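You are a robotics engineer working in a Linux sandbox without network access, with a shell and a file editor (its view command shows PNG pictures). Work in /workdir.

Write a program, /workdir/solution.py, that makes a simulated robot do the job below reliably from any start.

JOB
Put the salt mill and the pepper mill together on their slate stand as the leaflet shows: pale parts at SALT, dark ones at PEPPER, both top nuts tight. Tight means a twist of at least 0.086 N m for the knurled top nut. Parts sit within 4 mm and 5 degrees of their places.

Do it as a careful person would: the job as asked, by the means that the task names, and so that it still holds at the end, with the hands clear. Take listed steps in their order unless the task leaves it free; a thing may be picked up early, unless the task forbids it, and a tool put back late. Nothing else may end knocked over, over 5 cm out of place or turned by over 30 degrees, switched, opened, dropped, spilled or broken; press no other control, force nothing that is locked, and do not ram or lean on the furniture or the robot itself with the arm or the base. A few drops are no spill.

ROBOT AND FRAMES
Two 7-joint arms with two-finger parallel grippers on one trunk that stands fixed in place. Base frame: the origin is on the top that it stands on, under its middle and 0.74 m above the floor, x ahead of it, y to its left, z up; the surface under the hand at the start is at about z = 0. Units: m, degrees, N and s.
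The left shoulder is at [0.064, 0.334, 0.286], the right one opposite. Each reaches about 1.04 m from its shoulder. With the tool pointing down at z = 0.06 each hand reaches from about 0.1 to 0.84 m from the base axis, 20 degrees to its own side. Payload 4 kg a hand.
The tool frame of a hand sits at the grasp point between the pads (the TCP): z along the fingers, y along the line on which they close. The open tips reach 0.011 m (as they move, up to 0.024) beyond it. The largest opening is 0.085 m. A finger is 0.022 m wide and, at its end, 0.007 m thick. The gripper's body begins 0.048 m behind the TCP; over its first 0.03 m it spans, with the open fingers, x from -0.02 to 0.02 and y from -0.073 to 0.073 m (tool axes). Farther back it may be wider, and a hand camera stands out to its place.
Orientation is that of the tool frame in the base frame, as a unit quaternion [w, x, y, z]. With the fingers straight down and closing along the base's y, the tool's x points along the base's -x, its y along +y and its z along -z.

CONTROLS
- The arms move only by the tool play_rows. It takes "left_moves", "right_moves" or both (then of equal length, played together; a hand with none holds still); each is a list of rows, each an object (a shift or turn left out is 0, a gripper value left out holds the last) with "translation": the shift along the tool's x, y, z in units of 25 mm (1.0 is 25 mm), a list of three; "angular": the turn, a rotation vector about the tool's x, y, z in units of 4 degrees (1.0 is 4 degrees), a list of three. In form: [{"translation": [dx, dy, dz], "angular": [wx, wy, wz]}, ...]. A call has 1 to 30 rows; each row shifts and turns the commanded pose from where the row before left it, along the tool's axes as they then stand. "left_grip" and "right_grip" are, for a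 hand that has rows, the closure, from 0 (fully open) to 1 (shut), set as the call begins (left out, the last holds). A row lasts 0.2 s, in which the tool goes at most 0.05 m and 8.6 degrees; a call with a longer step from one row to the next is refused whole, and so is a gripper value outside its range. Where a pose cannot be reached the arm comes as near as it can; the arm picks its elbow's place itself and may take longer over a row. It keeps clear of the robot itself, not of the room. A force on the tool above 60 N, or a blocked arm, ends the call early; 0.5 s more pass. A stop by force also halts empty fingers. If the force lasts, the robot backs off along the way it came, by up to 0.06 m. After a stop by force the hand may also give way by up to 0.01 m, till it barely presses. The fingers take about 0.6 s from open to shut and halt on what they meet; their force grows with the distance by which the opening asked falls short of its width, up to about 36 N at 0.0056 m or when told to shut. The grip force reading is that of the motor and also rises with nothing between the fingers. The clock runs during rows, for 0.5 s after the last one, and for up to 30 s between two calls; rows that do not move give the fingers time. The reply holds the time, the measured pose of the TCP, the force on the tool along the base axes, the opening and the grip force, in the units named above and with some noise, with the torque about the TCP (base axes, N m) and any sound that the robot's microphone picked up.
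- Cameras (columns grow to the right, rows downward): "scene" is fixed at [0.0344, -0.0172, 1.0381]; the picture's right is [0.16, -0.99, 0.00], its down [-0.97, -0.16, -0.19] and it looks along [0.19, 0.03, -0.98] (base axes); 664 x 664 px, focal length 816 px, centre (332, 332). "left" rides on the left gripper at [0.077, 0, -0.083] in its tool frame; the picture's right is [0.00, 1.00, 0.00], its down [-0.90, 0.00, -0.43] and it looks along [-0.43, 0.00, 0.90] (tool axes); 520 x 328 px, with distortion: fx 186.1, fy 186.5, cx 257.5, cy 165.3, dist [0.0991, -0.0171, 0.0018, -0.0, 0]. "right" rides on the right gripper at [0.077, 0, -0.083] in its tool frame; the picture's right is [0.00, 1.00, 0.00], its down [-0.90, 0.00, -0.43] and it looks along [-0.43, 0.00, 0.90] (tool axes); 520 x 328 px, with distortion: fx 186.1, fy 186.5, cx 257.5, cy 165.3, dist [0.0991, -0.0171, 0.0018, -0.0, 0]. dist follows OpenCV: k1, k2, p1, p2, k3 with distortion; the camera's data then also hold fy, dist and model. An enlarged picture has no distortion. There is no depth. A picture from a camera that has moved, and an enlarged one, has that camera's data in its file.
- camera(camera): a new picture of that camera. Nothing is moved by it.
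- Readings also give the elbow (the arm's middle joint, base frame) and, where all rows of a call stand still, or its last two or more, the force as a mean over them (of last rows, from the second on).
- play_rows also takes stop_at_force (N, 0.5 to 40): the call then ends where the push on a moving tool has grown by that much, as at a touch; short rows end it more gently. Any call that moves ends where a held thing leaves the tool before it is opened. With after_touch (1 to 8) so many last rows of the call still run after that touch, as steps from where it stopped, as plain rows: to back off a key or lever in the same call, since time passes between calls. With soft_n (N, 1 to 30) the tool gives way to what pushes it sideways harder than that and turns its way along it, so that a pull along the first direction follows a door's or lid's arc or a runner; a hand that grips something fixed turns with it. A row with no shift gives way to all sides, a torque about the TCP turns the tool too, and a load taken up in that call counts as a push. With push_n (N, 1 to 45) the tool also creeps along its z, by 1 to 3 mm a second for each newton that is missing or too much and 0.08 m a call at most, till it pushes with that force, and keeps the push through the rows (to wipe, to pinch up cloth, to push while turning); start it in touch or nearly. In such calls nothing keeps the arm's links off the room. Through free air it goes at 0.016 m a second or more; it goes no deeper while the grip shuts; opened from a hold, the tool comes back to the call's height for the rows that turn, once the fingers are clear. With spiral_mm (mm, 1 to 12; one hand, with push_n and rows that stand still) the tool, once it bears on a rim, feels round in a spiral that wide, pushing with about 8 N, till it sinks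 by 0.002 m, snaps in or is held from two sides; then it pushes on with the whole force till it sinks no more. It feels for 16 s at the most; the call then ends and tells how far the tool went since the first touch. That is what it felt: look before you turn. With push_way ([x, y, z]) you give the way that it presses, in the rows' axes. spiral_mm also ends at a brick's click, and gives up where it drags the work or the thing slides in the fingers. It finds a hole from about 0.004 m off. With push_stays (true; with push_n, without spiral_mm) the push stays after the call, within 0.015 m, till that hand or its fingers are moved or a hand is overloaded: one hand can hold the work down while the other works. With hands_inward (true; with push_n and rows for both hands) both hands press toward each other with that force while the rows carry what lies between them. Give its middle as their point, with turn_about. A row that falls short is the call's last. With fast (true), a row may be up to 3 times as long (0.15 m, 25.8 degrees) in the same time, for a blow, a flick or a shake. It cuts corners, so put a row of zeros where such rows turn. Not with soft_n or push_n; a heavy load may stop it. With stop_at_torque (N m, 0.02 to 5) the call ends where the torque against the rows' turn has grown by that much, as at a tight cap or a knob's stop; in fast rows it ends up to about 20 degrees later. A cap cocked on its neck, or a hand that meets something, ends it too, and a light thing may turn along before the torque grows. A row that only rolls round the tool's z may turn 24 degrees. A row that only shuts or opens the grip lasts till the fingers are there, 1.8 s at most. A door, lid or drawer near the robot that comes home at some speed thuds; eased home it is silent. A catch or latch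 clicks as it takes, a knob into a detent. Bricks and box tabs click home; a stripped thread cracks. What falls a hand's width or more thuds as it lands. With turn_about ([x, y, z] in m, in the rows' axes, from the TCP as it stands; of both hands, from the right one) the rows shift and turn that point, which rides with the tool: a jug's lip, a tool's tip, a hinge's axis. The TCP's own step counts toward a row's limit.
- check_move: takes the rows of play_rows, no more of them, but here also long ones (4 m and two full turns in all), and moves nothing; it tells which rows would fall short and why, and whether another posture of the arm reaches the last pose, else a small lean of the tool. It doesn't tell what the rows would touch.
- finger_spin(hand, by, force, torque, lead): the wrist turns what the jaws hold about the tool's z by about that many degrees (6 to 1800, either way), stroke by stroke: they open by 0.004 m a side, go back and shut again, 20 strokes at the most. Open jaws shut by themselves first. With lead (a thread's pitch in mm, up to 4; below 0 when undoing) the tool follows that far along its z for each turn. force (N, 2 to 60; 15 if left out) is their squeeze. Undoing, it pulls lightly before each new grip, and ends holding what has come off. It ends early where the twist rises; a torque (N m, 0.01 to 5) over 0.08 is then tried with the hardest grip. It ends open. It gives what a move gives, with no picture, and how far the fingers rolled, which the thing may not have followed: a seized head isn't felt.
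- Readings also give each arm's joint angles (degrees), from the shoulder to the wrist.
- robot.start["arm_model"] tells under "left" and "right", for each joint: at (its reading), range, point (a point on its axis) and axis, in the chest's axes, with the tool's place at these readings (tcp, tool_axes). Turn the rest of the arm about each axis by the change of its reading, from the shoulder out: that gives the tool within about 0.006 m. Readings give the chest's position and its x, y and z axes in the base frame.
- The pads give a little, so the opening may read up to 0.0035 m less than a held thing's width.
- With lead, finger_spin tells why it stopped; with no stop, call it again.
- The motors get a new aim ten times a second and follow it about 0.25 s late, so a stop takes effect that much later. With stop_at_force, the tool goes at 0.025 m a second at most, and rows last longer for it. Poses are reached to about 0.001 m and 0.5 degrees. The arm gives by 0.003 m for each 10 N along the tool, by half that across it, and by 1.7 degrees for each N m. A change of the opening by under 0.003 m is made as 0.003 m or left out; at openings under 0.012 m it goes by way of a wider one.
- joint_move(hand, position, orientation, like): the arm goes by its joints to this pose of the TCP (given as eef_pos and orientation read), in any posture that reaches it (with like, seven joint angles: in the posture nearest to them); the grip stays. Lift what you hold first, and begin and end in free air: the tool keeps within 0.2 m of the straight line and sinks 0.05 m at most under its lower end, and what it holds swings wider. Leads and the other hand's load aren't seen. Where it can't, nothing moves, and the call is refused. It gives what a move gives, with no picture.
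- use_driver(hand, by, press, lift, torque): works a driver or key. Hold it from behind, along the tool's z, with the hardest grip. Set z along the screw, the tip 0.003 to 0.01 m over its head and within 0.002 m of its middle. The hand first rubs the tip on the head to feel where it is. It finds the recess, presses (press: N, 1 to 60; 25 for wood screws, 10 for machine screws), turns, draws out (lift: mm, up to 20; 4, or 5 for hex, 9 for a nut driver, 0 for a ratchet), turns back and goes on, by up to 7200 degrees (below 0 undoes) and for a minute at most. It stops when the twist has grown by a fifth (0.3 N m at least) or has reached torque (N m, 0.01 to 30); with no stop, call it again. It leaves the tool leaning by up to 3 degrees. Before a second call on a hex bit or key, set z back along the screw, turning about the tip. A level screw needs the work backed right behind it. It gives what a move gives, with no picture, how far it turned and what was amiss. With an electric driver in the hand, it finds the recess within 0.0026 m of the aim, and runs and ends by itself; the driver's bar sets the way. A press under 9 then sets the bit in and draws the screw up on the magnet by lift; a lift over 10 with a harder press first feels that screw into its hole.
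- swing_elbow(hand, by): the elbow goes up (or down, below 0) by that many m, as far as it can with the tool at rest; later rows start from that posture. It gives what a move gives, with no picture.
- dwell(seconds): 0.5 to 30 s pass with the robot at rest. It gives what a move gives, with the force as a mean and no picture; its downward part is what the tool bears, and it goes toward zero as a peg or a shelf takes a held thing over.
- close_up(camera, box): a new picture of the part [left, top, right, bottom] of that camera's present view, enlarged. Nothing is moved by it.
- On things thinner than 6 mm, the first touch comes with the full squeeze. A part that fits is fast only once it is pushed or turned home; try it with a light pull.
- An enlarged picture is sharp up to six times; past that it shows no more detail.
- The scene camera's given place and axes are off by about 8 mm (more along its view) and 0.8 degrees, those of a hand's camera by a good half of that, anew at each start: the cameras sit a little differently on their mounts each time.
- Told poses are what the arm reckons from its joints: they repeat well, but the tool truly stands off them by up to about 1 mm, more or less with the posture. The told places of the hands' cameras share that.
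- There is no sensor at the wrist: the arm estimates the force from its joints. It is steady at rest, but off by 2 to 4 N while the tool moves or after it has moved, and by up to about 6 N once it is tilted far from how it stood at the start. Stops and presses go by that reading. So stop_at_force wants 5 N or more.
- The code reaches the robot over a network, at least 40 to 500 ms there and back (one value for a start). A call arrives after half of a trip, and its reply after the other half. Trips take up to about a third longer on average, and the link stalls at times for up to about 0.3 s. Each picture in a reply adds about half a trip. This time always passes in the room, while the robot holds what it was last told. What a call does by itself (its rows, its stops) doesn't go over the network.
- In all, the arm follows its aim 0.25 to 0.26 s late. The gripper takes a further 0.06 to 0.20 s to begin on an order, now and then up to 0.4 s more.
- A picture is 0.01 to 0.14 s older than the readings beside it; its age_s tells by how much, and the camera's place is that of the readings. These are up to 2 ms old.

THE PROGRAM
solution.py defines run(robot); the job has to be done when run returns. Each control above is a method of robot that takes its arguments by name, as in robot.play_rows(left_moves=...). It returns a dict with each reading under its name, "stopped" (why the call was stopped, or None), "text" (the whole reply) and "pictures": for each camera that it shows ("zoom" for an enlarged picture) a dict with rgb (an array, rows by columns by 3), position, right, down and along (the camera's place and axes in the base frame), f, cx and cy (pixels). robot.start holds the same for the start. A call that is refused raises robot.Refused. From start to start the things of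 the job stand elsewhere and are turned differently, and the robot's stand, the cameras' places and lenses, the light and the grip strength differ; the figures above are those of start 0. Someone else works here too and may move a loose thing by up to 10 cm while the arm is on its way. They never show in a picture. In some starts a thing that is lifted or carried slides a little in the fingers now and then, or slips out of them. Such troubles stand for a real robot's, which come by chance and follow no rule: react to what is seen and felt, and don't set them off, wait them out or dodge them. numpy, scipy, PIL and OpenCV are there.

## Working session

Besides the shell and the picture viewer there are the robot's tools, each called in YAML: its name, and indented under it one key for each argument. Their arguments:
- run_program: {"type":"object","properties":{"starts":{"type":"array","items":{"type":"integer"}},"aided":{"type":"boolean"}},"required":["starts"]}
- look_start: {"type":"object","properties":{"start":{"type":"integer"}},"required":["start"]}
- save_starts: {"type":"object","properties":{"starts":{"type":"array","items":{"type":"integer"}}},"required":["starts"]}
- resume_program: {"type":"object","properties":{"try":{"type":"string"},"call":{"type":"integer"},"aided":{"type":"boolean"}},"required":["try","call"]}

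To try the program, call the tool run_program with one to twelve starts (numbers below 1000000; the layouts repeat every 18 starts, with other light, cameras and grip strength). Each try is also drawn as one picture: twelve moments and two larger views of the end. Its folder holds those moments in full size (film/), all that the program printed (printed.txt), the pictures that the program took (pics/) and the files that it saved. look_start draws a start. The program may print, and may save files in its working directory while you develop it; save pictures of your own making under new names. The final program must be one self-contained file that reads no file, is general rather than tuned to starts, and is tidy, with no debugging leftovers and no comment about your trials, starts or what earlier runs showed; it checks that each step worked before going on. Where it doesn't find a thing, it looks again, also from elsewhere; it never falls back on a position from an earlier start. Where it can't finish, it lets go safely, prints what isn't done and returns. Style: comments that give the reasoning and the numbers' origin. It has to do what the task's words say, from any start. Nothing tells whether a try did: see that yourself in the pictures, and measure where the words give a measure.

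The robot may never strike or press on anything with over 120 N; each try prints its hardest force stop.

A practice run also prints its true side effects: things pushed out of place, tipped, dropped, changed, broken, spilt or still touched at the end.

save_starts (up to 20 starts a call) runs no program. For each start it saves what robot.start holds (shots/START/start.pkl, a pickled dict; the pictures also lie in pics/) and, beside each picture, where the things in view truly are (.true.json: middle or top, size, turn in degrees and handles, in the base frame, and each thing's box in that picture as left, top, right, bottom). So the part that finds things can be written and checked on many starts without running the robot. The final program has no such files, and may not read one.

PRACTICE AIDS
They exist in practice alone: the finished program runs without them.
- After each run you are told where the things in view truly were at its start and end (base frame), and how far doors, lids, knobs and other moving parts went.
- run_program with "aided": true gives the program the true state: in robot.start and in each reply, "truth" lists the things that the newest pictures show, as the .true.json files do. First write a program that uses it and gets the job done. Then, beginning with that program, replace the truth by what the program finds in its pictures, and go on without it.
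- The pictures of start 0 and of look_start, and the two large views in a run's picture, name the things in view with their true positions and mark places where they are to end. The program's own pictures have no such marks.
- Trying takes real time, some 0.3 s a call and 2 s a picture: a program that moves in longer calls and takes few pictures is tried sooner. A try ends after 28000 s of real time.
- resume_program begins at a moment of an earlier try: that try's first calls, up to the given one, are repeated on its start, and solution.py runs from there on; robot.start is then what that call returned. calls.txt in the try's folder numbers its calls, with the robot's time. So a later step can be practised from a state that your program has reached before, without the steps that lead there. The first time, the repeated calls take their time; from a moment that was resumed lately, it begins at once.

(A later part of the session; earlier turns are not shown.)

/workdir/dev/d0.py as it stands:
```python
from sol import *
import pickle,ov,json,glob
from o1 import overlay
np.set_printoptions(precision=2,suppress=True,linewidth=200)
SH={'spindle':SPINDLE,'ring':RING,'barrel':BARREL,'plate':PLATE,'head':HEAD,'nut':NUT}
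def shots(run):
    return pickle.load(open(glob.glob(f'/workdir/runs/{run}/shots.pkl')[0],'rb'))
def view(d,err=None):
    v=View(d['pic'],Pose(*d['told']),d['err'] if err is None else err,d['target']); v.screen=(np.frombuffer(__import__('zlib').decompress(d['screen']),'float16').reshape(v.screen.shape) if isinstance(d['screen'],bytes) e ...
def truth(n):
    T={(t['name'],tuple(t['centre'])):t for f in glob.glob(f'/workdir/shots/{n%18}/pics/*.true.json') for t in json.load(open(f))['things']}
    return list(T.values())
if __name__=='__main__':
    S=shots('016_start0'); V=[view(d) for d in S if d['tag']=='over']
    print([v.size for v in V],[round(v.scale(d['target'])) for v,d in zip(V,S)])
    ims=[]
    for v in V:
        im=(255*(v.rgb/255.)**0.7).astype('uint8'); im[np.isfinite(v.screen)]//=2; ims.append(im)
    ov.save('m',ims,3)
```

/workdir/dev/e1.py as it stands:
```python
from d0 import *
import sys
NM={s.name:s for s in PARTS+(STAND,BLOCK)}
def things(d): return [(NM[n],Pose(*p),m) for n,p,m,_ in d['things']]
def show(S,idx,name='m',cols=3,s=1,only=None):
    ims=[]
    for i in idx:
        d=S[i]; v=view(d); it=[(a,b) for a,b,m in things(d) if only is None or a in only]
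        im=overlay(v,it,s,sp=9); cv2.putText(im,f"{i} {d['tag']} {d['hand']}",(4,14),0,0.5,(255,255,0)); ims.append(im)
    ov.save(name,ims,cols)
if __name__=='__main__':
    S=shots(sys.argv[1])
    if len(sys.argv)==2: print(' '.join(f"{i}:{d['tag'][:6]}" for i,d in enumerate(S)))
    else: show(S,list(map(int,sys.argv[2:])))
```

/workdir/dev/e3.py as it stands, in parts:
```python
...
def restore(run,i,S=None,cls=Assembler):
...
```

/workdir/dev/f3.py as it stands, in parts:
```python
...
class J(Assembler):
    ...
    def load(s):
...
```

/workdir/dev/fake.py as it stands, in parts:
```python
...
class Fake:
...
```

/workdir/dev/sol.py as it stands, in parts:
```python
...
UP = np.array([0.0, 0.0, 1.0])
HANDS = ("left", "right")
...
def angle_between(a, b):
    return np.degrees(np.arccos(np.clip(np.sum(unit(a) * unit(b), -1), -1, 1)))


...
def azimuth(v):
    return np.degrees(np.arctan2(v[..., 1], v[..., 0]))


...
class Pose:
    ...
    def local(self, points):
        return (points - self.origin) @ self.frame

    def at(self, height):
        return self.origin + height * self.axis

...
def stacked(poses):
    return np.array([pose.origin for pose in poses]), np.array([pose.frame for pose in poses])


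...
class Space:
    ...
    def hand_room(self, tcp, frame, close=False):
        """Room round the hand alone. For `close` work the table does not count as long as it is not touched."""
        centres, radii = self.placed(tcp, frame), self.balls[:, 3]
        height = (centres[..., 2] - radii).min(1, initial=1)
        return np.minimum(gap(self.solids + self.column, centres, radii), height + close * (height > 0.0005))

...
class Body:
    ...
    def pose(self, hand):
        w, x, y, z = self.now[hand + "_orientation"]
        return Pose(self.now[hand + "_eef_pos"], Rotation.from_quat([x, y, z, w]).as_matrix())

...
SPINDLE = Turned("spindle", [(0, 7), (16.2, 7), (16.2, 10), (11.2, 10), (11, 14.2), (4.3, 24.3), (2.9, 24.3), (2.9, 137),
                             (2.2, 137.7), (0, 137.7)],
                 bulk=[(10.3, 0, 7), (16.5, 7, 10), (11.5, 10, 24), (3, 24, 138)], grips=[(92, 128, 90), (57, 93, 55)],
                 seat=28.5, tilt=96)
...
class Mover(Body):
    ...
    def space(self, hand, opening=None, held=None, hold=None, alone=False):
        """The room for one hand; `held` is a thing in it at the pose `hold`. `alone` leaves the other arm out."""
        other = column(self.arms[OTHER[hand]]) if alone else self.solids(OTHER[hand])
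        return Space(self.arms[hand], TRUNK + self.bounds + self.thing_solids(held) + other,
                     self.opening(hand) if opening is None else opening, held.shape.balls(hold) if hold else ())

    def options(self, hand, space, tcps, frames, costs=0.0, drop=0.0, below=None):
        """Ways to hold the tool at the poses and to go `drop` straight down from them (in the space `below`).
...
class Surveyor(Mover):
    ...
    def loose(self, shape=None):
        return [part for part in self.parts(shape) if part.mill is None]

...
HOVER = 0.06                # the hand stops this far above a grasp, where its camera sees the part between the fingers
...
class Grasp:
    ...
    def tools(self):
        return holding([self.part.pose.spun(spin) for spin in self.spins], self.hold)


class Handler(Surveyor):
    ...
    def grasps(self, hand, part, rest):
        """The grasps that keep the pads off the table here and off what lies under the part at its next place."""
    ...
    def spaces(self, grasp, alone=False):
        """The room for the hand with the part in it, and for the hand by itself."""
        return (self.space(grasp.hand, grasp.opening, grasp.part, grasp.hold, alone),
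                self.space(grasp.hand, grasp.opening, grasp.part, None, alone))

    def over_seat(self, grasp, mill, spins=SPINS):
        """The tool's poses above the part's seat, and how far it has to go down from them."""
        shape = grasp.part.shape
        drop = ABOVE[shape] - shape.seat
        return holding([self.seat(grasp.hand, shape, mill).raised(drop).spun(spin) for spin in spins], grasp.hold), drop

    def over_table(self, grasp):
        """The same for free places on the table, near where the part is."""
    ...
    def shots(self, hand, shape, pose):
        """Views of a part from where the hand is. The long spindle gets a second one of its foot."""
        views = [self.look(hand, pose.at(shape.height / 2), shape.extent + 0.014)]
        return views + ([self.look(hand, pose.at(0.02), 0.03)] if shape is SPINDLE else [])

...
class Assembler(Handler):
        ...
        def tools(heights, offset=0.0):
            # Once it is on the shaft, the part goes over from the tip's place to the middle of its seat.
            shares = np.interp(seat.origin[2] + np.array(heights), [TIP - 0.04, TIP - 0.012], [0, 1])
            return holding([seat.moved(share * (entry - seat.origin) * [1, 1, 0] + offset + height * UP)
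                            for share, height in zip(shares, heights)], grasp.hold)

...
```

View /workdir/v/m.png

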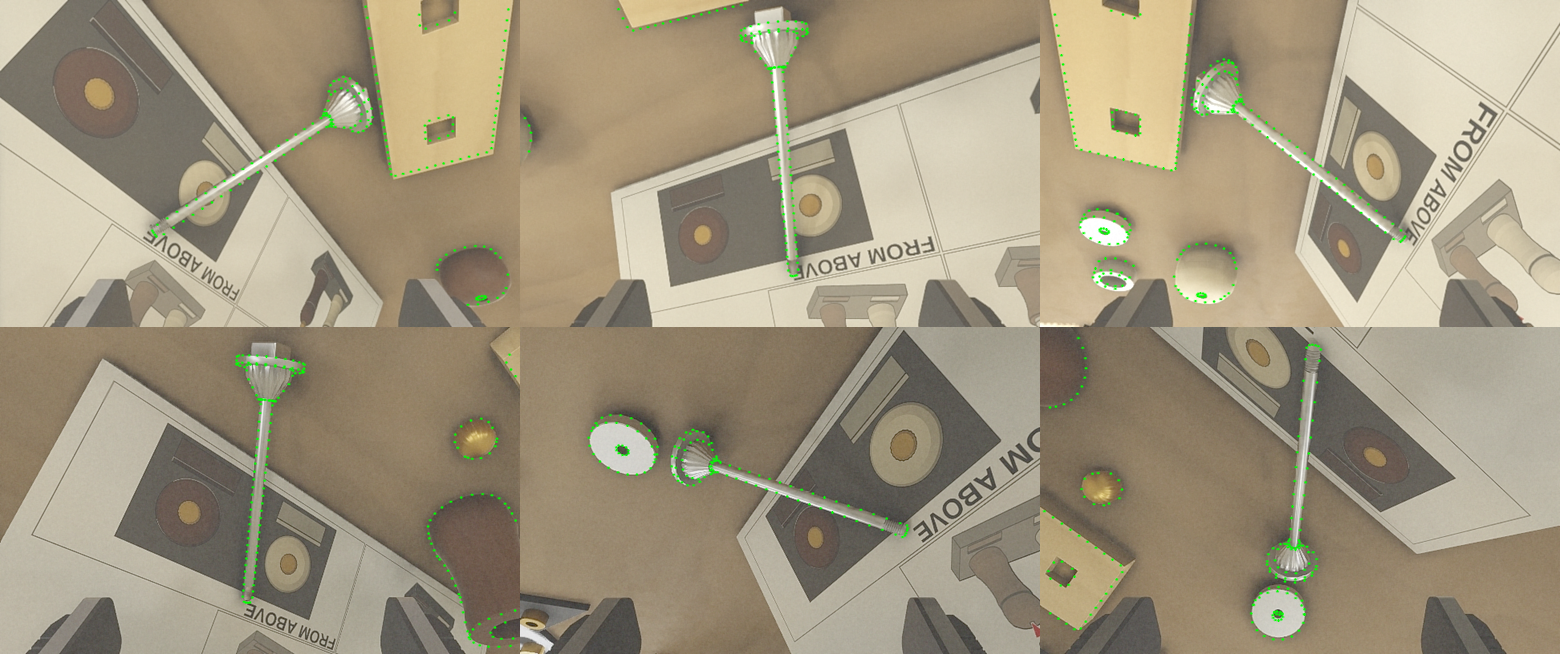

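```bash
cd /workdir/dev; cat > d4.py <<'E'
from e3 import *
for run,i in (('018_start0',43),('018_start14',66)):
    j,S=restore(run,i); part=j.loose(SPINDLE)[0]
    print(run,part.pose.origin,part.pose.axis,part.pose.at(.138),j.leaflet.pose.origin,azimuth(j.leaflet.pose.frame[:,0]))
    for rest in (None,0):
      for hand in HANDS[::-1]:
        for g in j.grasps(hand,part,rest):
            tcps,frames=stacked(g.tools()); sp=j.space(hand,g.opening,alone=True); drop=HOVER
            o=j.options(hand,sp,tcps+drop*UP,frames,0.0,drop)
            rooms=[min(sp.hand_room(tcps[k:k+1]+d*UP,frames[k:k+1],True)[0] for d in np.arange(0,.061,.012)) for k in range(len(tcps))]
            goals,down=j.over_seat(g,'pepper') if rest is None else j.over_table(g); l,e=j.spaces(g,True)
            print(rest,hand,g.slant,'h',round(g.hold.local(np.zeros(3))[2]*1e3),'lean',angle_between(frames[:,:,2],-UP).round(),'room',np.array(rooms)*1e3,len(o),len(j.options(hand,l,*stacked(goals),0.0,down,e)))
E
python3 d4.py
```

```text
018_start0 [ 0.41 -0.01  0.01] [ 0.82 -0.21  0.54] [ 0.52 -0.04  0.08] [0.47 0.04 0.  ] 2.53
None right -30 h 81 lean [27.] room [-78.35] 0 327
None right -30 h 116 lean [27.] room [-67.28] 0 356
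None right 30 h 81 lean [27.] room [-49.08] 0 332
None right 30 h 116 lean [27.] room [-65.02] 0 363
None right -25 h 82 lean [32.] room [-78.57] 0 391
None right -25 h 117 lean [32.] room [-67.17] 0 411
None right 25 h 82 lean [32.] room [-58.78] 0 328
None right 25 h 117 lean [32.] room [-67.17] 0 417
None right -35 h 82 lean [22.] room [-73.95] 0 262
None right -35 h 117 lean [22.] room [-77.09] 0 346
None right 35 h 82 lean [22.] room [-38.49] 0 306
None right 35 h 117 lean [22.] room [-58.54] 0 337
None right -20 h 82 lean [37.] room [-78.38] 0 403
None right -20 h 117 lean [37.] room [-81.09] 0 420
None right 20 h 82 lean [37.] room [-70.63] 0 342
None right 20 h 117 lean [37.] room [-81.09] 0 426
None right -40 h 82 lean [17.] room [-70.11] 0 225
None right -40 h 117 lean [17.] room [-73.91] 0 249
None right 40 h 81 lean [17.] room [-28.02] 0 267
None right 40 h 116 lean [17.] room [-48.06] 0 241
None right -15 h 81 lean [42.] room [-86.42] 0 400
None right -15 h 116 lean [42.] room [-89.27] 0 451
None right 15 h 81 lean [42.] room [-86.42] 0 386
None right 15 h 116 lean [42.] room [-89.27] 0 455
None right -45 h 81 lean [12.] room [-59.15] 0 195
None right -45 h 116 lean [12.] room [-70.99] 0 220
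None right 45 h 81 lean [12.] room [-19.65] 0 202
None right 45 h 116 lean [12.] room [-39.69] 0 228
None right -10 h 83 lean [47.] room [-86.77] 0 463
None right -10 h 118 lean [47.] room [-88.23] 0 517
None right 10 h 83 lean [47.] room [-86.77] 0 464
None right 10 h 118 lean [47.] room [-88.23] 0 520
None right -50 h 81 lean [7.] room [-49.15] 0 186
None right -50 h 116 lean [7.] room [-69.2] 0 169
None right 50 h 80 lean [7.] room [-9.65] 0 195
None right 50 h 115 lean [7.] room [-29.69] 0 218
None right -5 h 83 lean [52.] room [-89.1] 0 479
None right -5 h 118 lean [52.] room [-89.23] 0 479
None right 5 h 83 lean [52.] room [-89.1] 0 479
None right 5 h 118 lean [52.] room [-89.23] 0 481
None right -55 h 80 lean [2.] room [-37.82] 0 147
None right -55 h 115 lean [2.] room [-57.87] 0 122
None right 55 h 80 lean [2.] room [-0.46] 0 156
None right 55 h 115 lean [2.] room [-20.5] 0 161
None right 0 h 83 lean [57. 57.] room [-89.72 -89.72] 0 500
None right 0 h 118 lean [57. 57.] room [-99.31 -99.31] 0 484
None right -60 h 79 lean [3.] room [-26.65] 0 140
None right -60 h 114 lean [3.] room [-46.69] 0 96
None right 60 h 79 lean [3.] room [3.96] 0 140
None right 60 h 114 lean [3.] room [-16.09] 0 121
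None right -65 h 78 lean [8.] room [-15.25] 0 89
None right -65 h 113 lean [8.] room [-35.29] 0 79
None right 65 h 78 lean [8.] room [3.21] 0 86
None right 65 h 113 lean [8.] room [-16.83] 0 79
None right -70 h 78 lean [13.] room [-3.71] 0 44
None right -70 h 113 lean [13.] room [-23.75] 0 52
None right 70 h 78 lean [13.] room [2.59] 0 39
None right 70 h 113 lean [13.] room [-17.46] 0 47
None right -75 h 78 lean [18.] room [1.34] 0 24
None right -75 h 113 lean [18.] room [-18.71] 0 28
None right 75 h 76 lean [18.] room [2.84] 0 23
None right 75 h 111 lean [18.] room [-17.2] 0 24
None right -80 h 75 lean [23.] room [2.77] 0 17
None right -80 h 113 lean [23.] room [-19.36] 0 28
None right 80 h 75 lean [23.] room [2.77] 0 7
None right 80 h 110 lean [23.] room [-17.27] 0 23
None right -85 h 77 lean [28.] room [0.54] 0 15
None right -85 h 112 lean [28.] room [-19.5] 0 26
None right 85 h 74 lean [28.] room [2.46] 0 4
None right 85 h 109 lean [28.] room [-17.59] 0 19
None right -90 h 74 lean [33.] room [2.27] 0 26
None right -90 h 112 lean [33.] room [-19.49] 0 15
None right 90 h 74 lean [33.] room [2.27] 0 0
None right 90 h 108 lean [33.] room [-17.78] 0 15
None left -30 h 81 lean [27.] room [-78.35] 0 546
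None left -30 h 116 lean [27.] room [-67.28] 0 563
None left 30 h 81 lean [27.] room [-49.08] 0 550
None left 30 h 116 lean [27.] room [-65.02] 0 568
None left -25 h 82 lean [32.] room [-78.57] 0 592
None left -25 h 117 lean [32.] room [-67.17] 0 574
None left 25 h 82 lean [32.] room [-58.78] 0 548
None left 25 h 117 lean [32.] room [-67.17] 0 578
None left -35 h 82 lean [22.] room [-73.95] 0 429
None left -35 h 117 lean [22.] room [-77.09] 0 486
None left 35 h 82 lean [22.] room [-38.49] 0 482
None left 35 h 117 lean [22.] room [-58.54] 0 491
None left -20 h 82 lean [37.] room [-78.38] 0 598
None left -20 h 117 lean [37.] room [-81.09] 0 592
None left 20 h 82 lean [37.] room [-70.63] 0 530
None left 20 h 117 lean [37.] room [-81.09] 0 592
None left -40 h 82 lean [17.] room [-70.11] 0 295
None left -40 h 117 lean [17.] room [-73.91] 0 371
None left 40 h 81 lean [17.] room [-28.02] 0 331
None left 40 h 116 lean [17.] room [-48.06] 0 354
None left -15 h 81 lean [42.] room [-86.42] 0 630
None left -15 h 116 lean [42.] room [-89.27] 0 626
None left 15 h 81 lean [42.] room [-86.42] 0 603
None left 15 h 116 lean [42.] room [-89.27] 0 625
None left -45 h 81 lean [12.] room [-59.15] 0 240
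None left -45 h 116 lean [12.] room [-70.99] 0 262
None left 45 h 81 lean [12.] room [-19.65] 0 240
None left 45 h 116 lean [12.] room [-39.69] 0 282
None left -10 h 83 lean [47.] room [-86.77] 0 610
None left -10 h 118 lean [47.] room [-88.23] 0 613
None left 10 h 83 lean [47.] room [-86.77] 0 611
None left 10 h 118 lean [47.] room [-88.23] 0 614
None left -50 h 81 lean [7.] room [-49.15] 0 191
None left -50 h 116 lean [7.] room [-69.2] 0 181
None left 50 h 80 lean [7.] room [-9.65] 0 193
None left 50 h 115 lean [7.] room [-29.69] 0 202
None left -5 h 83 lean [52.] room [-89.1] 0 615
None left -5 h 118 lean [52.] room [-89.23] 0 605
None left 5 h 83 lean [52.] room [-89.1] 0 615
None left 5 h 118 lean [52.] room [-89.23] 0 605
None left -55 h 80 lean [2.] room [-37.82] 0 155
None left -55 h 115 lean [2.] room [-57.87] 0 154
None left 55 h 80 lean [2.] room [-0.46] 0 155
None left 55 h 115 lean [2.] room [-20.5] 0 171
None left 0 h 83 lean [57. 57.] room [-89.72 -89.72] 0 642
None left 0 h 118 lean [57. 57.] room [-99.31 -99.31] 0 639
None left -60 h 79 lean [3.] room [-26.65] 0 123
None left -60 h 114 lean [3.] room [-46.69] 0 112
None left 60 h 79 lean [3.] room [3.96] 0 123
None left 60 h 114 lean [3.] room [-16.09] 0 125
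None left -65 h 78 lean [8.] room [-15.25] 0 109
None left -65 h 113 lean [8.] room [-35.29] 0 93
None left 65 h 78 lean [8.] room [3.21] 0 109
None left 65 h 113 lean [8.] room [-16.83] 0 93
None left -70 h 78 lean [13.] room [-3.71] 0 62
None left -70 h 113 lean [13.] room [-23.75] 0 68
None left 70 h 78 lean [13.] room [2.59] 0 62
None left 70 h 113 lean [13.] room [-17.46] 0 68
None left -75 h 78 lean [18.] room [1.34] 0 39
None left -75 h 113 lean [18.] room [-18.71] 0 53
None left 75 h 76 lean [18.] room [2.84] 0 39
None left 75 h 111 lean [18.] room [-17.2] 0 53
None left -80 h 75 lean [23.] room [2.77] 0 37
None left -80 h 113 lean [23.] room [-19.36] 0 39
None left 80 h 75 lean [23.] room [2.77] 0 12
None left 80 h 110 lean [23.] room [-17.27] 0 39
None left -85 h 77 lean [28.] room [0.54] 0 37
None left -85 h 112 lean [28.] room [-19.5] 0 40
None left 85 h 74 lean [28.] room [2.46] 0 14
None left 85 h 109 lean [28.] room [-17.59] 0 40
None left -90 h 74 lean [33.] room [2.27] 0 32
None left -90 h 112 lean [33.] room [-19.49] 0 39
None left 90 h 74 lean [33.] room [2.27] 0 0
None left 90 h 108 lean [33.] room [-17.78] 0 39
0 right -30 h 81 lean [27.] room [-78.4] 0 742
0 right -30 h 116 lean [27.] room [-67.64] 0 767
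0 right 30 h 81 lean [27.] room [-49.03] 0 635
0 right 30 h 116 lean [27.] room [-64.97] 0 649
0 right -25 h 81 lean [32.] room [-78.77] 0 864
0 right -25 h 116 lean [32.] room [-66.5] 0 856
0 right 25 h 81 lean [32.] room [-58.12] 0 703
0 right 25 h 116 lean [32.] room [-66.5] 0 730
0 right -35 h 82 lean [22.] room [-73.95] 0 584
0 right -35 h 117 lean [22.] room [-77.09] 0 608
0 right 35 h 82 lean [22.] room [-38.49] 0 447
0 right 35 h 117 lean [22.] room [-58.54] 0 533
0 right -20 h 80 lean [37.] room [-78.42] 0 978
0 right -20 h 115 lean [37.] room [-79.89] 0 952
0 right 20 h 80 lean [37.] room [-69.43] 0 823
0 right 20 h 115 lean [37.] room [-79.89] 0 830
0 right -40 h 82 lean [17.] room [-70.11] 0 486
0 right -40 h 117 lean [17.] room [-73.91] 0 534
0 right 40 h 81 lean [17.] room [-28.02] 0 389
0 right 40 h 116 lean [17.] room [-48.06] 0 471
0 right -15 h 80 lean [42.] room [-85.35] 0 1033
0 right -15 h 115 lean [42.] room [-88.93] 0 1017
0 right 15 h 80 lean [42.] room [-85.35] 0 893
0 right 15 h 115 lean [42.] room [-88.93] 0 928
0 right -45 h 81 lean [12.] room [-59.15] 0 423
0 right -45 h 116 lean [12.] room [-70.99] 0 454
0 right 45 h 81 lean [12.] room [-19.65] 0 355
0 right 45 h 116 lean [12.] room [-39.69] 0 394
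0 right -10 h 83 lean [47.] room [-86.77] 0 1034
0 right -10 h 118 lean [47.] room [-88.23] 0 1035
0 right 10 h 83 lean [47.] room [-86.77] 0 954
0 right 10 h 118 lean [47.] room [-88.23] 0 1010
0 right -50 h 81 lean [7.] room [-49.15] 0 315
0 right -50 h 116 lean [7.] room [-69.2] 0 352
0 right 50 h 80 lean [7.] room [-9.65] 0 306
0 right 50 h 115 lean [7.] room [-29.69] 0 324
0 right -5 h 83 lean [52.] room [-89.1] 0 1075
0 right -5 h 118 lean [52.] room [-89.23] 0 1075
0 right 5 h 83 lean [52.] room [-89.1] 0 1046
0 right 5 h 118 lean [52.] room [-89.23] 0 1075
0 right -55 h 80 lean [2.] room [-37.82] 0 242
0 right -55 h 115 lean [2.] room [-57.87] 0 268
0 right 55 h 80 lean [2.] room [-0.46] 0 242
0 right 55 h 115 lean [2.] room [-20.5] 0 246
0 right 0 h 83 lean [57. 57.] room [-89.72 -89.72] 0 1112
0 right 0 h 118 lean [57. 57.] room [-99.31 -99.31] 0 1121
0 right -60 h 79 lean [3.] room [-26.65] 0 179
0 right -60 h 114 lean [3.] room [-46.69] 0 201
0 right 60 h 79 lean [3.] room [3.96] 0 178
0 right 60 h 114 lean [3.] room [-16.09] 0 193
0 right -65 h 78 lean [8.] room [-15.25] 0 153
0 right -65 h 113 lean [8.] room [-35.29] 0 156
0 right 65 h 78 lean [8.] room [3.21] 0 153
0 right 65 h 113 lean [8.] room [-16.83] 0 154
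0 left -30 h 81 lean [27.] room [-78.4] 0 601
0 left -30 h 116 lean [27.] room [-67.64] 0 626
0 left 30 h 81 lean [27.] room [-49.03] 0 509
0 left 30 h 116 lean [27.] room [-64.97] 0 556
0 left -25 h 81 lean [32.] room [-78.77] 0 663
0 left -25 h 116 lean [32.] room [-66.5] 0 674
0 left 25 h 81 lean [32.] room [-58.12] 0 551
0 left 25 h 116 lean [32.] room [-66.5] 0 616
0 left -35 h 82 lean [22.] room [-73.95] 0 506
0 left -35 h 117 lean [22.] room [-77.09] 0 513
0 left 35 h 82 lean [22.] room [-38.49] 0 394
0 left 35 h 117 lean [22.] room [-58.54] 0 457
0 left -20 h 80 lean [37.] room [-78.42] 0 761
0 left -20 h 115 lean [37.] room [-79.89] 0 731
0 left 20 h 80 lean [37.] room [-69.43] 0 652
0 left 20 h 115 lean [37.] room [-79.89] 0 660
0 left -40 h 82 lean [17.] room [-70.11] 0 432
0 left -40 h 117 lean [17.] room [-73.91] 0 451
0 left 40 h 81 lean [17.] room [-28.02] 0 349
0 left 40 h 116 lean [17.] room [-48.06] 0 385
0 left -15 h 80 lean [42.] room [-85.35] 0 809
0 left -15 h 115 lean [42.] room [-88.93] 0 797
0 left 15 h 80 lean [42.] room [-85.35] 0 707
0 left 15 h 115 lean [42.] room [-88.93] 0 723
0 left -45 h 81 lean [12.] room [-59.15] 0 371
0 left -45 h 116 lean [12.] room [-70.99] 0 406
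0 left 45 h 81 lean [12.] room [-19.65] 0 300
0 left 45 h 116 lean [12.] room [-39.69] 0 355
0 left -10 h 83 lean [47.] room [-86.77] 0 782
0 left -10 h 118 lean [47.] room [-88.23] 0 781
0 left 10 h 83 lean [47.] room [-86.77] 0 676
0 left 10 h 118 lean [47.] room [-88.23] 0 745
0 left -50 h 81 lean [7.] room [-49.15] 0 280
0 left -50 h 116 lean [7.] room [-69.2] 0 314
0 left 50 h 80 lean [7.] room [-9.65] 0 265
0 left 50 h 115 lean [7.] room [-29.69] 0 277
0 left -5 h 83 lean [52.] room [-89.1] 0 727
0 left -5 h 118 lean [52.] room [-89.23] 0 748
0 left 5 h 83 lean [52.] room [-89.1] 0 689
0 left 5 h 118 lean [52.] room [-89.23] 0 749
0 left -55 h 80 lean [2.] room [-37.82] 0 232
0 left -55 h 115 lean [2.] room [-57.87] 0 269
0 left 55 h 80 lean [2.] room [-0.46] 0 234
0 left 55 h 115 lean [2.] room [-20.5] 0 232
0 left 0 h 83 lean [57. 57.] room [-89.72 -89.72] 0 730
0 left 0 h 118 lean [57. 57.] room [-99.31 -99.31] 0 730
0 left -60 h 79 lean [3.] room [-26.65] 0 210
0 left -60 h 114 lean [3.] room [-46.69] 0 235
0 left 60 h 79 lean [3.] room [3.96] 0 212
0 left 60 h 114 lean [3.] room [-16.09] 0 216
0 left -65 h 78 lean [8.] room [-15.25] 0 166
0 left -65 h 113 lean [8.] room [-35.29] 0 216
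0 left 65 h 78 lean [8.] room [3.21] 0 168
0 left 65 h 113 lean [8.] room [-16.83] 0 196
018_start14 [ 0.47 -0.14  0.01] [0.73 0.47 0.5 ] [ 0.57 -0.07  0.08] [0.53 0.01 0.  ] -0.23999999999999994
None right -30 h 81 lean [30.] room [-77.08] 0 435
None right -30 h 116 lean [30.] room [-78.34] 0 476
None right 30 h 81 lean [30.] room [-48.92] 0 440
None right 30 h 116 lean [30.] room [-65.09] 0 481
None right -35 h 82 lean [25.] room [-76.75] 0 339
None right -35 h 117 lean [25.] room [-78.3] 0 402
None right 35 h 82 lean [25.] room [-39.51] 0 381
None right 35 h 117 lean [25.] room [-57.49] 0 395
None right -25 h 82 lean [35.] room [-77.98] 0 523
None right -25 h 117 lean [35.] room [-76.43] 0 551
None right 25 h 82 lean [35.] room [-59.8] 0 459
None right 25 h 117 lean [35.] room [-67.77] 0 557
None right -40 h 82 lean [20.] room [-67.12] 0 278
None right -40 h 117 lean [20.] room [-74.9] 0 353
None right 40 h 81 lean [20.] room [-30.11] 0 315
None right 40 h 116 lean [20.] room [-48.09] 0 343
None right -20 h 82 lean [40.] room [-78.82] 0 603
None right -20 h 117 lean [40.] room [-77.9] 0 590
None right 20 h 82 lean [40.] room [-68.59] 0 530
None right 20 h 117 lean [40.] room [-77.9] 0 593
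None right -45 h 81 lean [15.] room [-57.38] 0 223
None right -45 h 116 lean [15.] room [-70.74] 0 262
None right 45 h 81 lean [15.] room [-22.66] 0 229
None right 45 h 116 lean [15.] room [-40.64] 0 269
None right -15 h 81 lean [45.] room [-82.65] 0 573
None right -15 h 116 lean [45.] room [-91.86] 0 571
None right 15 h 81 lean [45.] room [-82.65] 0 548
None right 15 h 116 lean [45.] room [-91.86] 0 570
None right -50 h 81 lean [10.] room [-48.48] 0 165
None right -50 h 116 lean [10.] room [-66.47] 0 161
None right 50 h 80 lean [10.] room [-13.75] 0 170
None right 50 h 115 lean [10.] room [-31.73] 0 189
None right -10 h 83 lean [50.] room [-88.14] 0 500
None right -10 h 118 lean [50.] room [-105.9] 0 496
None right 10 h 83 lean [50.] room [-88.14] 0 501
None right 10 h 118 lean [50.] room [-105.9] 0 496
None right -55 h 80 lean [5.] room [-38.4] 0 121
None right -55 h 115 lean [5.] room [-56.38] 0 127
None right 55 h 80 lean [5.] room [-5.56] 0 123
None right 55 h 115 lean [5.] room [-23.54] 0 137
None right -5 h 83 lean [55.] room [-92.48] 0 511
None right -5 h 118 lean [55.] room [-118.] 0 501
None right 5 h 83 lean [55.] room [-92.48] 0 511
None right 5 h 118 lean [55.] room [-118.] 0 501
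None right -60 h 79 lean [0.] room [-28.45] 0 99
None right -60 h 114 lean [0.] room [-46.43] 0 99
None right 60 h 79 lean [0.] room [-2.88] 0 92
None right 60 h 114 lean [0.] room [-20.87] 0 108
None right 0 h 83 lean [60. 60.] room [-103.14 -103.14] 0 548
None right 0 h 118 lean [60. 60.] room [-128.66 -128.66] 0 552
None right -65 h 78 lean [5.] room [-18.29] 0 78
None right -65 h 113 lean [5.] room [-36.27] 0 72
None right 65 h 78 lean [5.] room [-3.56] 0 72
None right 65 h 113 lean [5.] room [-21.54] 0 72
None right -70 h 78 lean [10.] room [-8.01] 0 44
None right -70 h 113 lean [10.] room [-25.99] 0 54
None right 70 h 78 lean [10.] room [-4.12] 0 37
None right 70 h 113 lean [10.] room [-22.1] 0 48
None right -75 h 78 lean [15.] room [-5.24] 0 36
None right -75 h 113 lean [15.] room [-23.22] 0 35
None right 75 h 76 lean [15.] room [-3.89] 0 26
None right 75 h 111 lean [15.] room [-21.88] 0 30
None right -80 h 75 lean [20.] room [-3.96] 0 20
None right -80 h 113 lean [20.] room [-23.82] 0 22
None right 80 h 75 lean [20.] room [-3.96] 0 12
None right 80 h 110 lean [20.] room [-21.94] 0 21
None right -85 h 77 lean [25.] room [-5.96] 0 25
None right -85 h 112 lean [25.] room [-23.95] 0 15
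None right 85 h 74 lean [25.] room [-4.25] 0 13
None right 85 h 109 lean [25.] room [-22.23] 0 11
None right -90 h 74 lean [30.] room [-4.42] 0 23
None right -90 h 112 lean [30.] room [-23.95] 0 18
None right 90 h 74 lean [30.] room [-4.42] 0 0
None right 90 h 108 lean [30.] room [-22.41] 0 20
None left -30 h 81 lean [30.] room [-77.08] 0 547
None left -30 h 116 lean [30.] room [-78.34] 0 544
None left 30 h 81 lean [30.] room [-48.92] 0 554
None left 30 h 116 lean [30.] room [-65.09] 0 548
None left -35 h 82 lean [25.] room [-76.75] 0 443
None left -35 h 117 lean [25.] room [-78.3] 0 482
None left 35 h 82 lean [25.] room [-39.51] 0 496
None left 35 h 117 lean [25.] room [-57.49] 0 472
None left -25 h 82 lean [35.] room [-77.98] 0 589
None left -25 h 117 lean [35.] room [-76.43] 0 585
None left 25 h 82 lean [35.] room [-59.8] 0 528
None left 25 h 117 lean [35.] room [-67.77] 0 589
None left -40 h 82 lean [20.] room [-67.12] 0 362
None left -40 h 117 lean [20.] room [-74.9] 0 386
None left 40 h 81 lean [20.] room [-30.11] 0 385
None left 40 h 116 lean [20.] room [-48.09] 0 368
None left -20 h 82 lean [40.] room [-78.82] 0 619
None left -20 h 117 lean [40.] room [-77.9] 0 594
None left 20 h 82 lean [40.] room [-68.59] 0 557
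None left 20 h 117 lean [40.] room [-77.9] 0 599
None left -45 h 81 lean [15.] room [-57.38] 0 254
None left -45 h 116 lean [15.] room [-70.74] 0 286
None left 45 h 81 lean [15.] room [-22.66] 0 258
None left 45 h 116 lean [15.] room [-40.64] 0 285
None left -15 h 81 lean [45.] room [-82.65] 0 620
None left -15 h 116 lean [45.] room [-91.86] 0 615
None left 15 h 81 lean [45.] room [-82.65] 0 601
None left 15 h 116 lean [45.] room [-91.86] 0 619
None left -50 h 81 lean [10.] room [-48.48] 0 167
None left -50 h 116 lean [10.] room [-66.47] 0 160
None left 50 h 80 lean [10.] room [-13.75] 0 167
None left 50 h 115 lean [10.] room [-31.73] 0 177
None left -10 h 83 lean [50.] room [-88.14] 0 602
None left -10 h 118 lean [50.] room [-105.9] 0 583
None left 10 h 83 lean [50.] room [-88.14] 0 603
None left 10 h 118 lean [50.] room [-105.9] 0 585
None left -55 h 80 lean [5.] room [-38.4] 0 139
None left -55 h 115 lean [5.] room [-56.38] 0 130
None left 55 h 80 lean [5.] room [-5.56] 0 139
None left 55 h 115 lean [5.] room [-23.54] 0 146
None left -5 h 83 lean [55.] room [-92.48] 0 619
None left -5 h 118 lean [55.] room [-118.] 0 608
None left 5 h 83 lean [55.] room [-92.48] 0 620
None left 5 h 118 lean [55.] room [-118.] 0 610
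None left -60 h 79 lean [0.] room [-28.45] 0 99
None left -60 h 114 lean [0.] room [-46.43] 0 93
None left 60 h 79 lean [0.] room [-2.88] 0 100
None left 60 h 114 lean [0.] room [-20.87] 0 101
None left 0 h 83 lean [60. 60.] room [-103.14 -103.14] 0 692
None left 0 h 118 lean [60. 60.] room [-128.66 -128.66] 0 694
None left -65 h 78 lean [5.] room [-18.29] 0 76
None left -65 h 113 lean [5.] room [-36.27] 0 68
None left 65 h 78 lean [5.] room [-3.56] 0 76
None left 65 h 113 lean [5.] room [-21.54] 0 68
None left -70 h 78 lean [10.] room [-8.01] 0 40
None left -70 h 113 lean [10.] room [-25.99] 0 50
None left 70 h 78 lean [10.] room [-4.12] 0 40
None left 70 h 113 lean [10.] room [-22.1] 0 50
None left -75 h 78 lean [15.] room [-5.24] 0 38
None left -75 h 113 lean [15.] room [-23.22] 0 36
None left 75 h 76 lean [15.] room [-3.89] 0 38
None left 75 h 111 lean [15.] room [-21.88] 0 36
None left -80 h 75 lean [20.] room [-3.96] 0 27
None left -80 h 113 lean [20.] room [-23.82] 0 33
None left 80 h 75 lean [20.] room [-3.96] 0 27
None left 80 h 110 lean [20.] room [-21.94] 0 32
None left -85 h 77 lean [25.] room [-5.96] 0 17
None left -85 h 112 lean [25.] room [-23.95] 0 26
None left 85 h 74 lean [25.] room [-4.25] 0 16
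None left 85 h 109 lean [25.] room [-22.23] 0 26
None left -90 h 74 lean [30.] room [-4.42] 0 15
None left -90 h 112 lean [30.] room [-23.95] 0 22
None left 90 h 74 lean [30.] room [-4.42] 0 0
None left 90 h 108 lean [30.] room [-22.41] 0 16
0 right -30 h 81 lean [30.] room [-77.13] 0 649
0 right -30 h 116 lean [30.] room [-78.29] 0 628
0 right 30 h 81 lean [30.] room [-48.87] 0 596
0 right 30 h 116 lean [30.] room [-65.15] 0 604
0 right -35 h 82 lean [25.] room [-76.75] 0 537
0 right -35 h 117 lean [25.] room [-78.3] 0 531
0 right 35 h 82 lean [25.] room [-39.51] 0 526
0 right 35 h 117 lean [25.] room [-57.49] 0 539
0 right -25 h 81 lean [35.] room [-78.57] 0 702
0 right -25 h 116 lean [35.] room [-77.03] 0 717
0 right 25 h 81 lean [35.] room [-59.2] 0 646
0 right 25 h 116 lean [35.] room [-68.54] 0 707
0 right -40 h 82 lean [20.] room [-67.12] 0 491
0 right -40 h 117 lean [20.] room [-74.9] 0 475
0 right 40 h 81 lean [20.] room [-30.11] 0 400
0 right 40 h 116 lean [20.] room [-48.09] 0 483
0 right -20 h 80 lean [40.] room [-77.75] 0 731
0 right -20 h 115 lean [40.] room [-76.83] 0 747
0 right 20 h 80 lean [40.] room [-68.57] 0 717
0 right 20 h 115 lean [40.] room [-76.83] 0 752
0 right -45 h 81 lean [15.] room [-57.38] 0 354
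0 right -45 h 116 lean [15.] room [-70.74] 0 374
0 right 45 h 81 lean [15.] room [-22.66] 0 323
0 right 45 h 116 lean [15.] room [-40.64] 0 370
0 right -15 h 80 lean [45.] room [-81.7] 0 769
0 right -15 h 115 lean [45.] room [-90.97] 0 772
0 right 15 h 80 lean [45.] room [-81.7] 0 770
0 right 15 h 115 lean [45.] room [-90.97] 0 779
0 right -50 h 81 lean [10.] room [-48.48] 0 301
0 right -50 h 116 lean [10.] room [-66.47] 0 301
0 right 50 h 80 lean [10.] room [-13.75] 0 280
0 right 50 h 115 lean [10.] room [-31.73] 0 300
0 right -10 h 83 lean [50.] room [-88.14] 0 773
0 right -10 h 118 lean [50.] room [-105.9] 0 789
0 right 10 h 83 lean [50.] room [-88.14] 0 774
0 right 10 h 118 lean [50.] room [-105.9] 0 791
0 right -55 h 80 lean [5.] room [-38.4] 0 244
0 right -55 h 115 lean [5.] room [-56.38] 0 252
0 right 55 h 80 lean [5.] room [-5.56] 0 251
0 right 55 h 115 lean [5.] room [-23.54] 0 232
0 right -5 h 83 lean [55.] room [-92.48] 0 781
0 right -5 h 118 lean [55.] room [-118.] 0 829
0 right 5 h 83 lean [55.] room [-92.48] 0 780
0 right 5 h 118 lean [55.] room [-118.] 0 830
0 right -60 h 79 lean [0.] room [-28.45] 0 171
0 right -60 h 114 lean [0.] room [-46.43] 0 227
0 right 60 h 79 lean [0.] room [-2.88] 0 158
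0 right 60 h 114 lean [0.] room [-20.87] 0 205
0 right 0 h 83 lean [60. 60.] room [-103.14 -103.14] 0 704
0 right 0 h 118 lean [60. 60.] room [-128.66 -128.66] 0 795
0 right -65 h 78 lean [5.] room [-18.29] 0 136
0 right -65 h 113 lean [5.] room [-36.27] 0 160
0 right 65 h 78 lean [5.] room [-3.56] 0 125
0 right 65 h 113 lean [5.] room [-21.54] 0 159
0 left -30 h 81 lean [30.] room [-77.13] 0 799
0 left -30 h 116 lean [30.] room [-78.29] 0 754
0 left 30 h 81 lean [30.] room [-48.87] 0 750
0 left 30 h 116 lean [30.] room [-65.15] 0 699
0 left -35 h 82 lean [25.] room [-76.75] 0 632
0 left -35 h 117 lean [25.] room [-78.3] 0 621
0 left 35 h 82 lean [25.] room [-39.51] 0 609
0 left 35 h 117 lean [25.] room [-57.49] 0 607
0 left -25 h 81 lean [35.] room [-78.57] 0 927
0 left -25 h 116 lean [35.] room [-77.03] 0 893
0 left 25 h 81 lean [35.] room [-59.2] 0 864
0 left 25 h 116 lean [35.] room [-68.54] 0 835
0 left -40 h 82 lean [20.] room [-67.12] 0 594
0 left -40 h 117 lean [20.] room [-74.9] 0 583
0 left 40 h 81 lean [20.] room [-30.11] 0 519
0 left 40 h 116 lean [20.] room [-48.09] 0 568
0 left -20 h 80 lean [40.] room [-77.75] 0 1022
0 left -20 h 115 lean [40.] room [-76.83] 0 981
0 left 20 h 80 lean [40.] room [-68.57] 0 955
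0 left 20 h 115 lean [40.] room [-76.83] 0 956
0 left -45 h 81 lean [15.] room [-57.38] 0 543
0 left -45 h 116 lean [15.] room [-70.74] 0 541
0 left 45 h 81 lean [15.] room [-22.66] 0 472
0 left 45 h 116 lean [15.] room [-40.64] 0 512
0 left -15 h 80 lean [45.] room [-81.7] 0 1082
0 left -15 h 115 lean [45.] room [-90.97] 0 1068
0 left 15 h 80 lean [45.] room [-81.7] 0 1087
0 left 15 h 115 lean [45.] room [-90.97] 0 1072
0 left -50 h 81 lean [10.] room [-48.48] 0 416
0 left -50 h 116 lean [10.] room [-66.47] 0 444
0 left 50 h 80 lean [10.] room [-13.75] 0 396
0 left 50 h 115 lean [10.] room [-31.73] 0 416
0 left -10 h 83 lean [50.] room [-88.14] 0 1104
0 left -10 h 118 lean [50.] room [-105.9] 0 1101
0 left 10 h 83 lean [50.] room [-88.14] 0 1106
0 left 10 h 118 lean [50.] room [-105.9] 0 1105
0 left -55 h 80 lean [5.] room [-38.4] 0 323
0 left -55 h 115 lean [5.] room [-56.38] 0 335
0 left 55 h 80 lean [5.] room [-5.56] 0 322
0 left 55 h 115 lean [5.] room [-23.54] 0 300
0 left -5 h 83 lean [55.] room [-92.48] 0 1140
0 left -5 h 118 lean [55.] room [-118.] 0 1149
0 left 5 h 83 lean [55.] room [-92.48] 0 1141
0 left 5 h 118 lean [55.] room [-118.] 0 1150
0 left -60 h 79 lean [0.] room [-28.45] 0 246
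0 left -60 h 114 lean [0.] room [-46.43] 0 293
0 left 60 h 79 lean [0.] room [-2.88] 0 227
0 left 60 h 114 lean [0.] room [-20.87] 0 276
0 left 0 h 83 lean [60. 60.] room [-103.14 -103.14] 0 1192
0 left 0 h 118 lean [60. 60.] room [-128.66 -128.66] 0 1214
0 left -65 h 78 lean [5.] room [-18.29] 0 199
0 left -65 h 113 lean [5.] room [-36.27] 0 240
0 left 65 h 78 lean [5.] room [-3.56] 0 181
0 left 65 h 113 lean [5.] room [-21.54] 0 225
```

```bash
cd /workdir/dev; cat t9.py; for r in ../runs/021_*; do echo $r; wc -l $r/printed.txt; done; head -20 ../runs/021_start0/printed.txt | cut -c1-250
```

```text
import pickle,time
def run(robot):
    LOG[0]=open('notes.txt','w'); j=Assembler(robot); j.fence(True); out=[]
    rng=np.random.default_rng(int(abs(robot.start['left_eef_pos'][0])*1e7+abs(robot.start['right_eef_pos'][1])*1e5))
    for hand in HANDS: j.line(hand, j.aim[hand].raised(max(0, 0.37 - j.aim[hand].origin[2])), 0.03)
    for h in ('left','right')*2:
      try: j.park(OTHER[h])
      except Trouble: pass
      j.parked=set(); A=j.arms[h]
      for _ in range(35):
        sp=j.space(h); q0=j.joints(h)
        for _ in range(30):
            Q=np.clip(q0+rng.uniform(-40,40,(60,7)),A.low+3,A.high-3); r=sp.room(Q)
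            # favour tight places and joint limits
            k=[i for i in np.argsort(np.minimum(r,0.1)*rng.random()*10+np.clip(A.slack(Q),0,30)/30*rng.random()+rng.random(60)*.5) if r[i]>0.015 and (sp.room(q0+np.linspace(.1,1,12)[:,None]*(Q[i]-q0))>0.01).all()][:1]
            if k: break
        else: break
        q=Q[k[0]]; t,f,_,_=A.forward(q); t0=j.now['clock']; other=j.joints(OTHER[h])
        try: stop=j.hop(h,q,Pose(t[0],f[0]))
        except Trouble as w: stop=str(w)
        out.append((h,q0,q,j.joints(h),other,stop,j.now['clock']-t0))
        pickle.dump(out,open('hops.pkl','wb'))
    print(len(out),sum(np.abs(o[2]-o[3]).max()>6 for o in out))
../runs/021_start0
1 ../runs/021_start0/printed.txt
../runs/021_start1
1 ../runs/021_start1/printed.txt
../runs/021_start16
1 ../runs/021_start16/printed.txt
../runs/021_start2
1 ../runs/021_start2/printed.txt
118 26
```

```bash
cd /workdir/dev; python3 - <<'E'
from fake import *
np.set_printoptions(precision=0,suppress=True,linewidth=200)
rows=[]
for n in (0,1,2,16):
    F=Fake(n)
    for h,q0,q,got,other,stop,dt in pickle.load(open(f'../runs/021_start{n}/hops.pkl','rb')):
        A=F.A[h]; sl=np.minimum(q-A.low,A.high-q); s0=np.minimum(q0-A.low,A.high-q0)
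        rows.append((np.abs(q-got).max(),stop,sl,s0,dt,q0,q,got))
print(len(rows))
for lo,hi in ((0,3.5),(3.5,6),(6,9),(9,12),(12,16),(16,99)):
    for name,f in (('others',lambda s:np.delete(s,3).min()),('elbow',lambda s:s[3] if np.delete(s,3).min()>9 else -1)):
        r=[x for x in rows if lo<=f(x[2])<hi]
        print(name,lo,hi,len(r),'drift>10:',sum(x[0]>10 and not x[1] for x in r),'>25:',sum(x[0]>25 and not x[1] for x in r),'refused',sum(bool(x[1]) for x in r))
for x in rows:
    if (x[0]>10 or x[1]) and np.delete(x[2],3).min()>6: print(round(x[0]),str(x[1])[:90],x[5],x[6],x[7],round(x[4],1))
E
```

```text
453
others 0 3.5 392 drift>10: 36 >25: 10 refused 45
elbow 0 3.5 10 drift>10: 0 >25: 0 refused 0
others 3.5 6 18 drift>10: 0 >25: 0 refused 2
elbow 3.5 6 0 drift>10: 0 >25: 0 refused 0
others 6 9 12 drift>10: 0 >25: 0 refused 0
elbow 6 9 0 drift>10: 0 >25: 0 refused 0
others 9 12 7 drift>10: 0 >25: 0 refused 0
elbow 9 12 2 drift>10: 0 >25: 0 refused 0
others 12 16 1 drift>10: 0 >25: 0 refused 0
elbow 12 16 0 drift>10: 0 >25: 0 refused 0
others 16 99 23 drift>10: 0 >25: 0 refused 0
elbow 16 99 19 drift>10: 0 >25: 0 refused 0
```

```bash
cd /workdir/dev; cut -c1-200 ../runs/018_start7/notes.txt | sed -n 18,75p;  python3 - <<'E'
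from e1 import *
S=shots('018_start7')
print(' '.join(f"{i}:{d['tag'][:4]}"+(str((d['target']*1e3).round().astype(int).tolist()) if d['tag']=='views_of' and i%3==0 else '') for i,d in enumerate(S[:110]) if i>26))
E
```

```text
camera left 8 8 [2.08, -3.77, -1.6] [0.06, 0.59, 0.07] [248.51, -39.93, 0.51]
camera right 8 8 [6.58, -7.49, -4.89] [-0.03, -0.22, 0.01] [248.24, -39.96, -1.11]
pick spindle right -10 None [-1.05, 0.07, -1.11] 0.76 1.0
still head 0.96 1.0
still spindle 0.75 1.0
  grip 6.1 5.8 [-0.03, 0.2, -0.3]
TROUBLE 263.9 stopped in row 13 (right hand): the held thing left the tool; the commanded pose is now the measured one
still stand 0.68 1.0
still leaflet 0.55 0.78
still block 0.77 1.0
still barrel 0.83 1.0
still barrel 0.62 1.0
still head 0.74 1.0
still head 0.62 1.0
still spindle 0.6 1.0
still grinding ring 0.7 1.0
still grinding ring 0.75 1.0
still drive plate 0.62 1.0
still drive plate 0.78 1.0
still top nut 0.78 1.0
still top nut 0.78 1.0
likely spindle [-9.33, -87.87, 3.78] 94.8 0.55
inspect spindle [-1.65, -4.63, -7.21] 0.27 [(91, 0.29), (90, 0.27), (85, 0.2), (81, 0.17), (60, 0.16)]
likely spindle [108.67, -242.24, 62.62] 14.81 0.38
inspect spindle [0.14, 1.1, 4.66] 0.37 [(23, 0.35), (20, 0.35), (16, 0.32), (35, 0.27), (28, 0.27)]
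likely spindle [520.42, -139.27, 10.84] 94.83 0.37
inspect spindle [3.37, -2.77, 7.33] 0.44 [(90, 0.46), (90, 0.45), (97, 0.41), (83, 0.39), (71, 0.34)]
likely spindle [576.83, -531.76, 43.29] 60.5 0.37
inspect spindle [0.0, 0.0, 0.0] 0.0 []
pick spindle right 20 None [-1.04, -1.15, -1.11] 0.79 1.0
  grip 6.1 5.8 [-0.34, 0.08, 0.03]
  foot 60.0 [1.42, 0.11, 1.86] 0.54 6 0.6
  foot 30.0 [2.75, 1.62, 1.52] 0.69 2 0.51
  held [0.65, 0.19, -0.24] [0.3, 0.27] 0.83 [0.47, 0.13, 0.45] [0.36, 0.2] 0.84
  socket [-0.35, -0.35, 0.0] 0.91
  down [0.0, 0.0] 0.4 [1.0, -3.7, -1.5] True
inspect spindle [-0.21, 0.52, 0.63] 0.76 [(1, 0.76), (1, 0.76), (6, 0.41), (13, 0.34), (20, 0.34)]
  home? [-0.16, 0.33, -0.08] 0.0
DONE spindle salt 508.6
TROUBLE 508.6 no spindle was found
still stand 0.68 0.85
still leaflet 0.66 0.72
still block 0.86 1.0
still barrel 0.79 1.0
still barrel 0.66 1.0
still head 0.88 1.0
still head 0.68 1.0
still grinding ring 0.84 1.0
still grinding ring 0.76 1.0
still drive plate 0.66 1.0
still drive plate 0.76 1.0
still top nut 0.71 1.0
still top nut 0.72 1.0
likely spindle [217.85, -252.61, 9.27] 83.91 0.37
inspect spindle [-3.02, -1.46, -0.5] 0.28 [(96, 0.3), (72, 0.25), (74, 0.25), (91, 0.24), (90, 0.2)]
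likely spindle [327.93, -179.94, 62.44] 31.55 0.36
inspect spindle [-0.85, 0.13, -2.65] 0.3 [(23, 0.32), (25, 0.3), (28, 0.29), (34, 0.26), (40, 0.24)]
likely spindle [340.23, -92.45, 18.09] 89.98 0.34
27:lear 28:clos 29:clos 30:chec 31:over 32:over 33:over 34:over 35:over 36:over 37:over 38:over 39:over 40:over 41:over 42:over 43:view 44:view 45:view[-9, -88, 4] 46:view 47:view 48:view[109, -242, 63] 49:view 50:view 51:view[520, -139, 11] 52:clos 53:clos 54:chec 55:squa 56:squa 57:chec 58:chec 59:sigh 60:view[256, 15, 97] 61:view 62:view 63:over 64:over 65:over 66:over 67:over 68:over 69:over 70:over 71:over 72:over 73:over 74:over 75:view[218, -253, 9] 76:view 77:view 78:view[328, -180, 62] 79:view 80:view 81:view[340, -92, 18] 82:view 83:view 84:view[350, 107, 62] 85:view 86:view 87:over 88:over 89:over 90:over 91:over 92:over 93:over 94:over 95:over 96:over 97:over 98:over 99:view[15, -78, 8] 100:view 101:view 102:view[358, -179, 62] 103:view 104:view 105:view[256, -96, 97] 106:view 107:view 108:view[365, 158, 68] 109:view
```

```bash
cd /workdir/dev; python3 e1.py 018_start7 75 76 77 43 44 45 38 41 42
```

```text
(no output)
```

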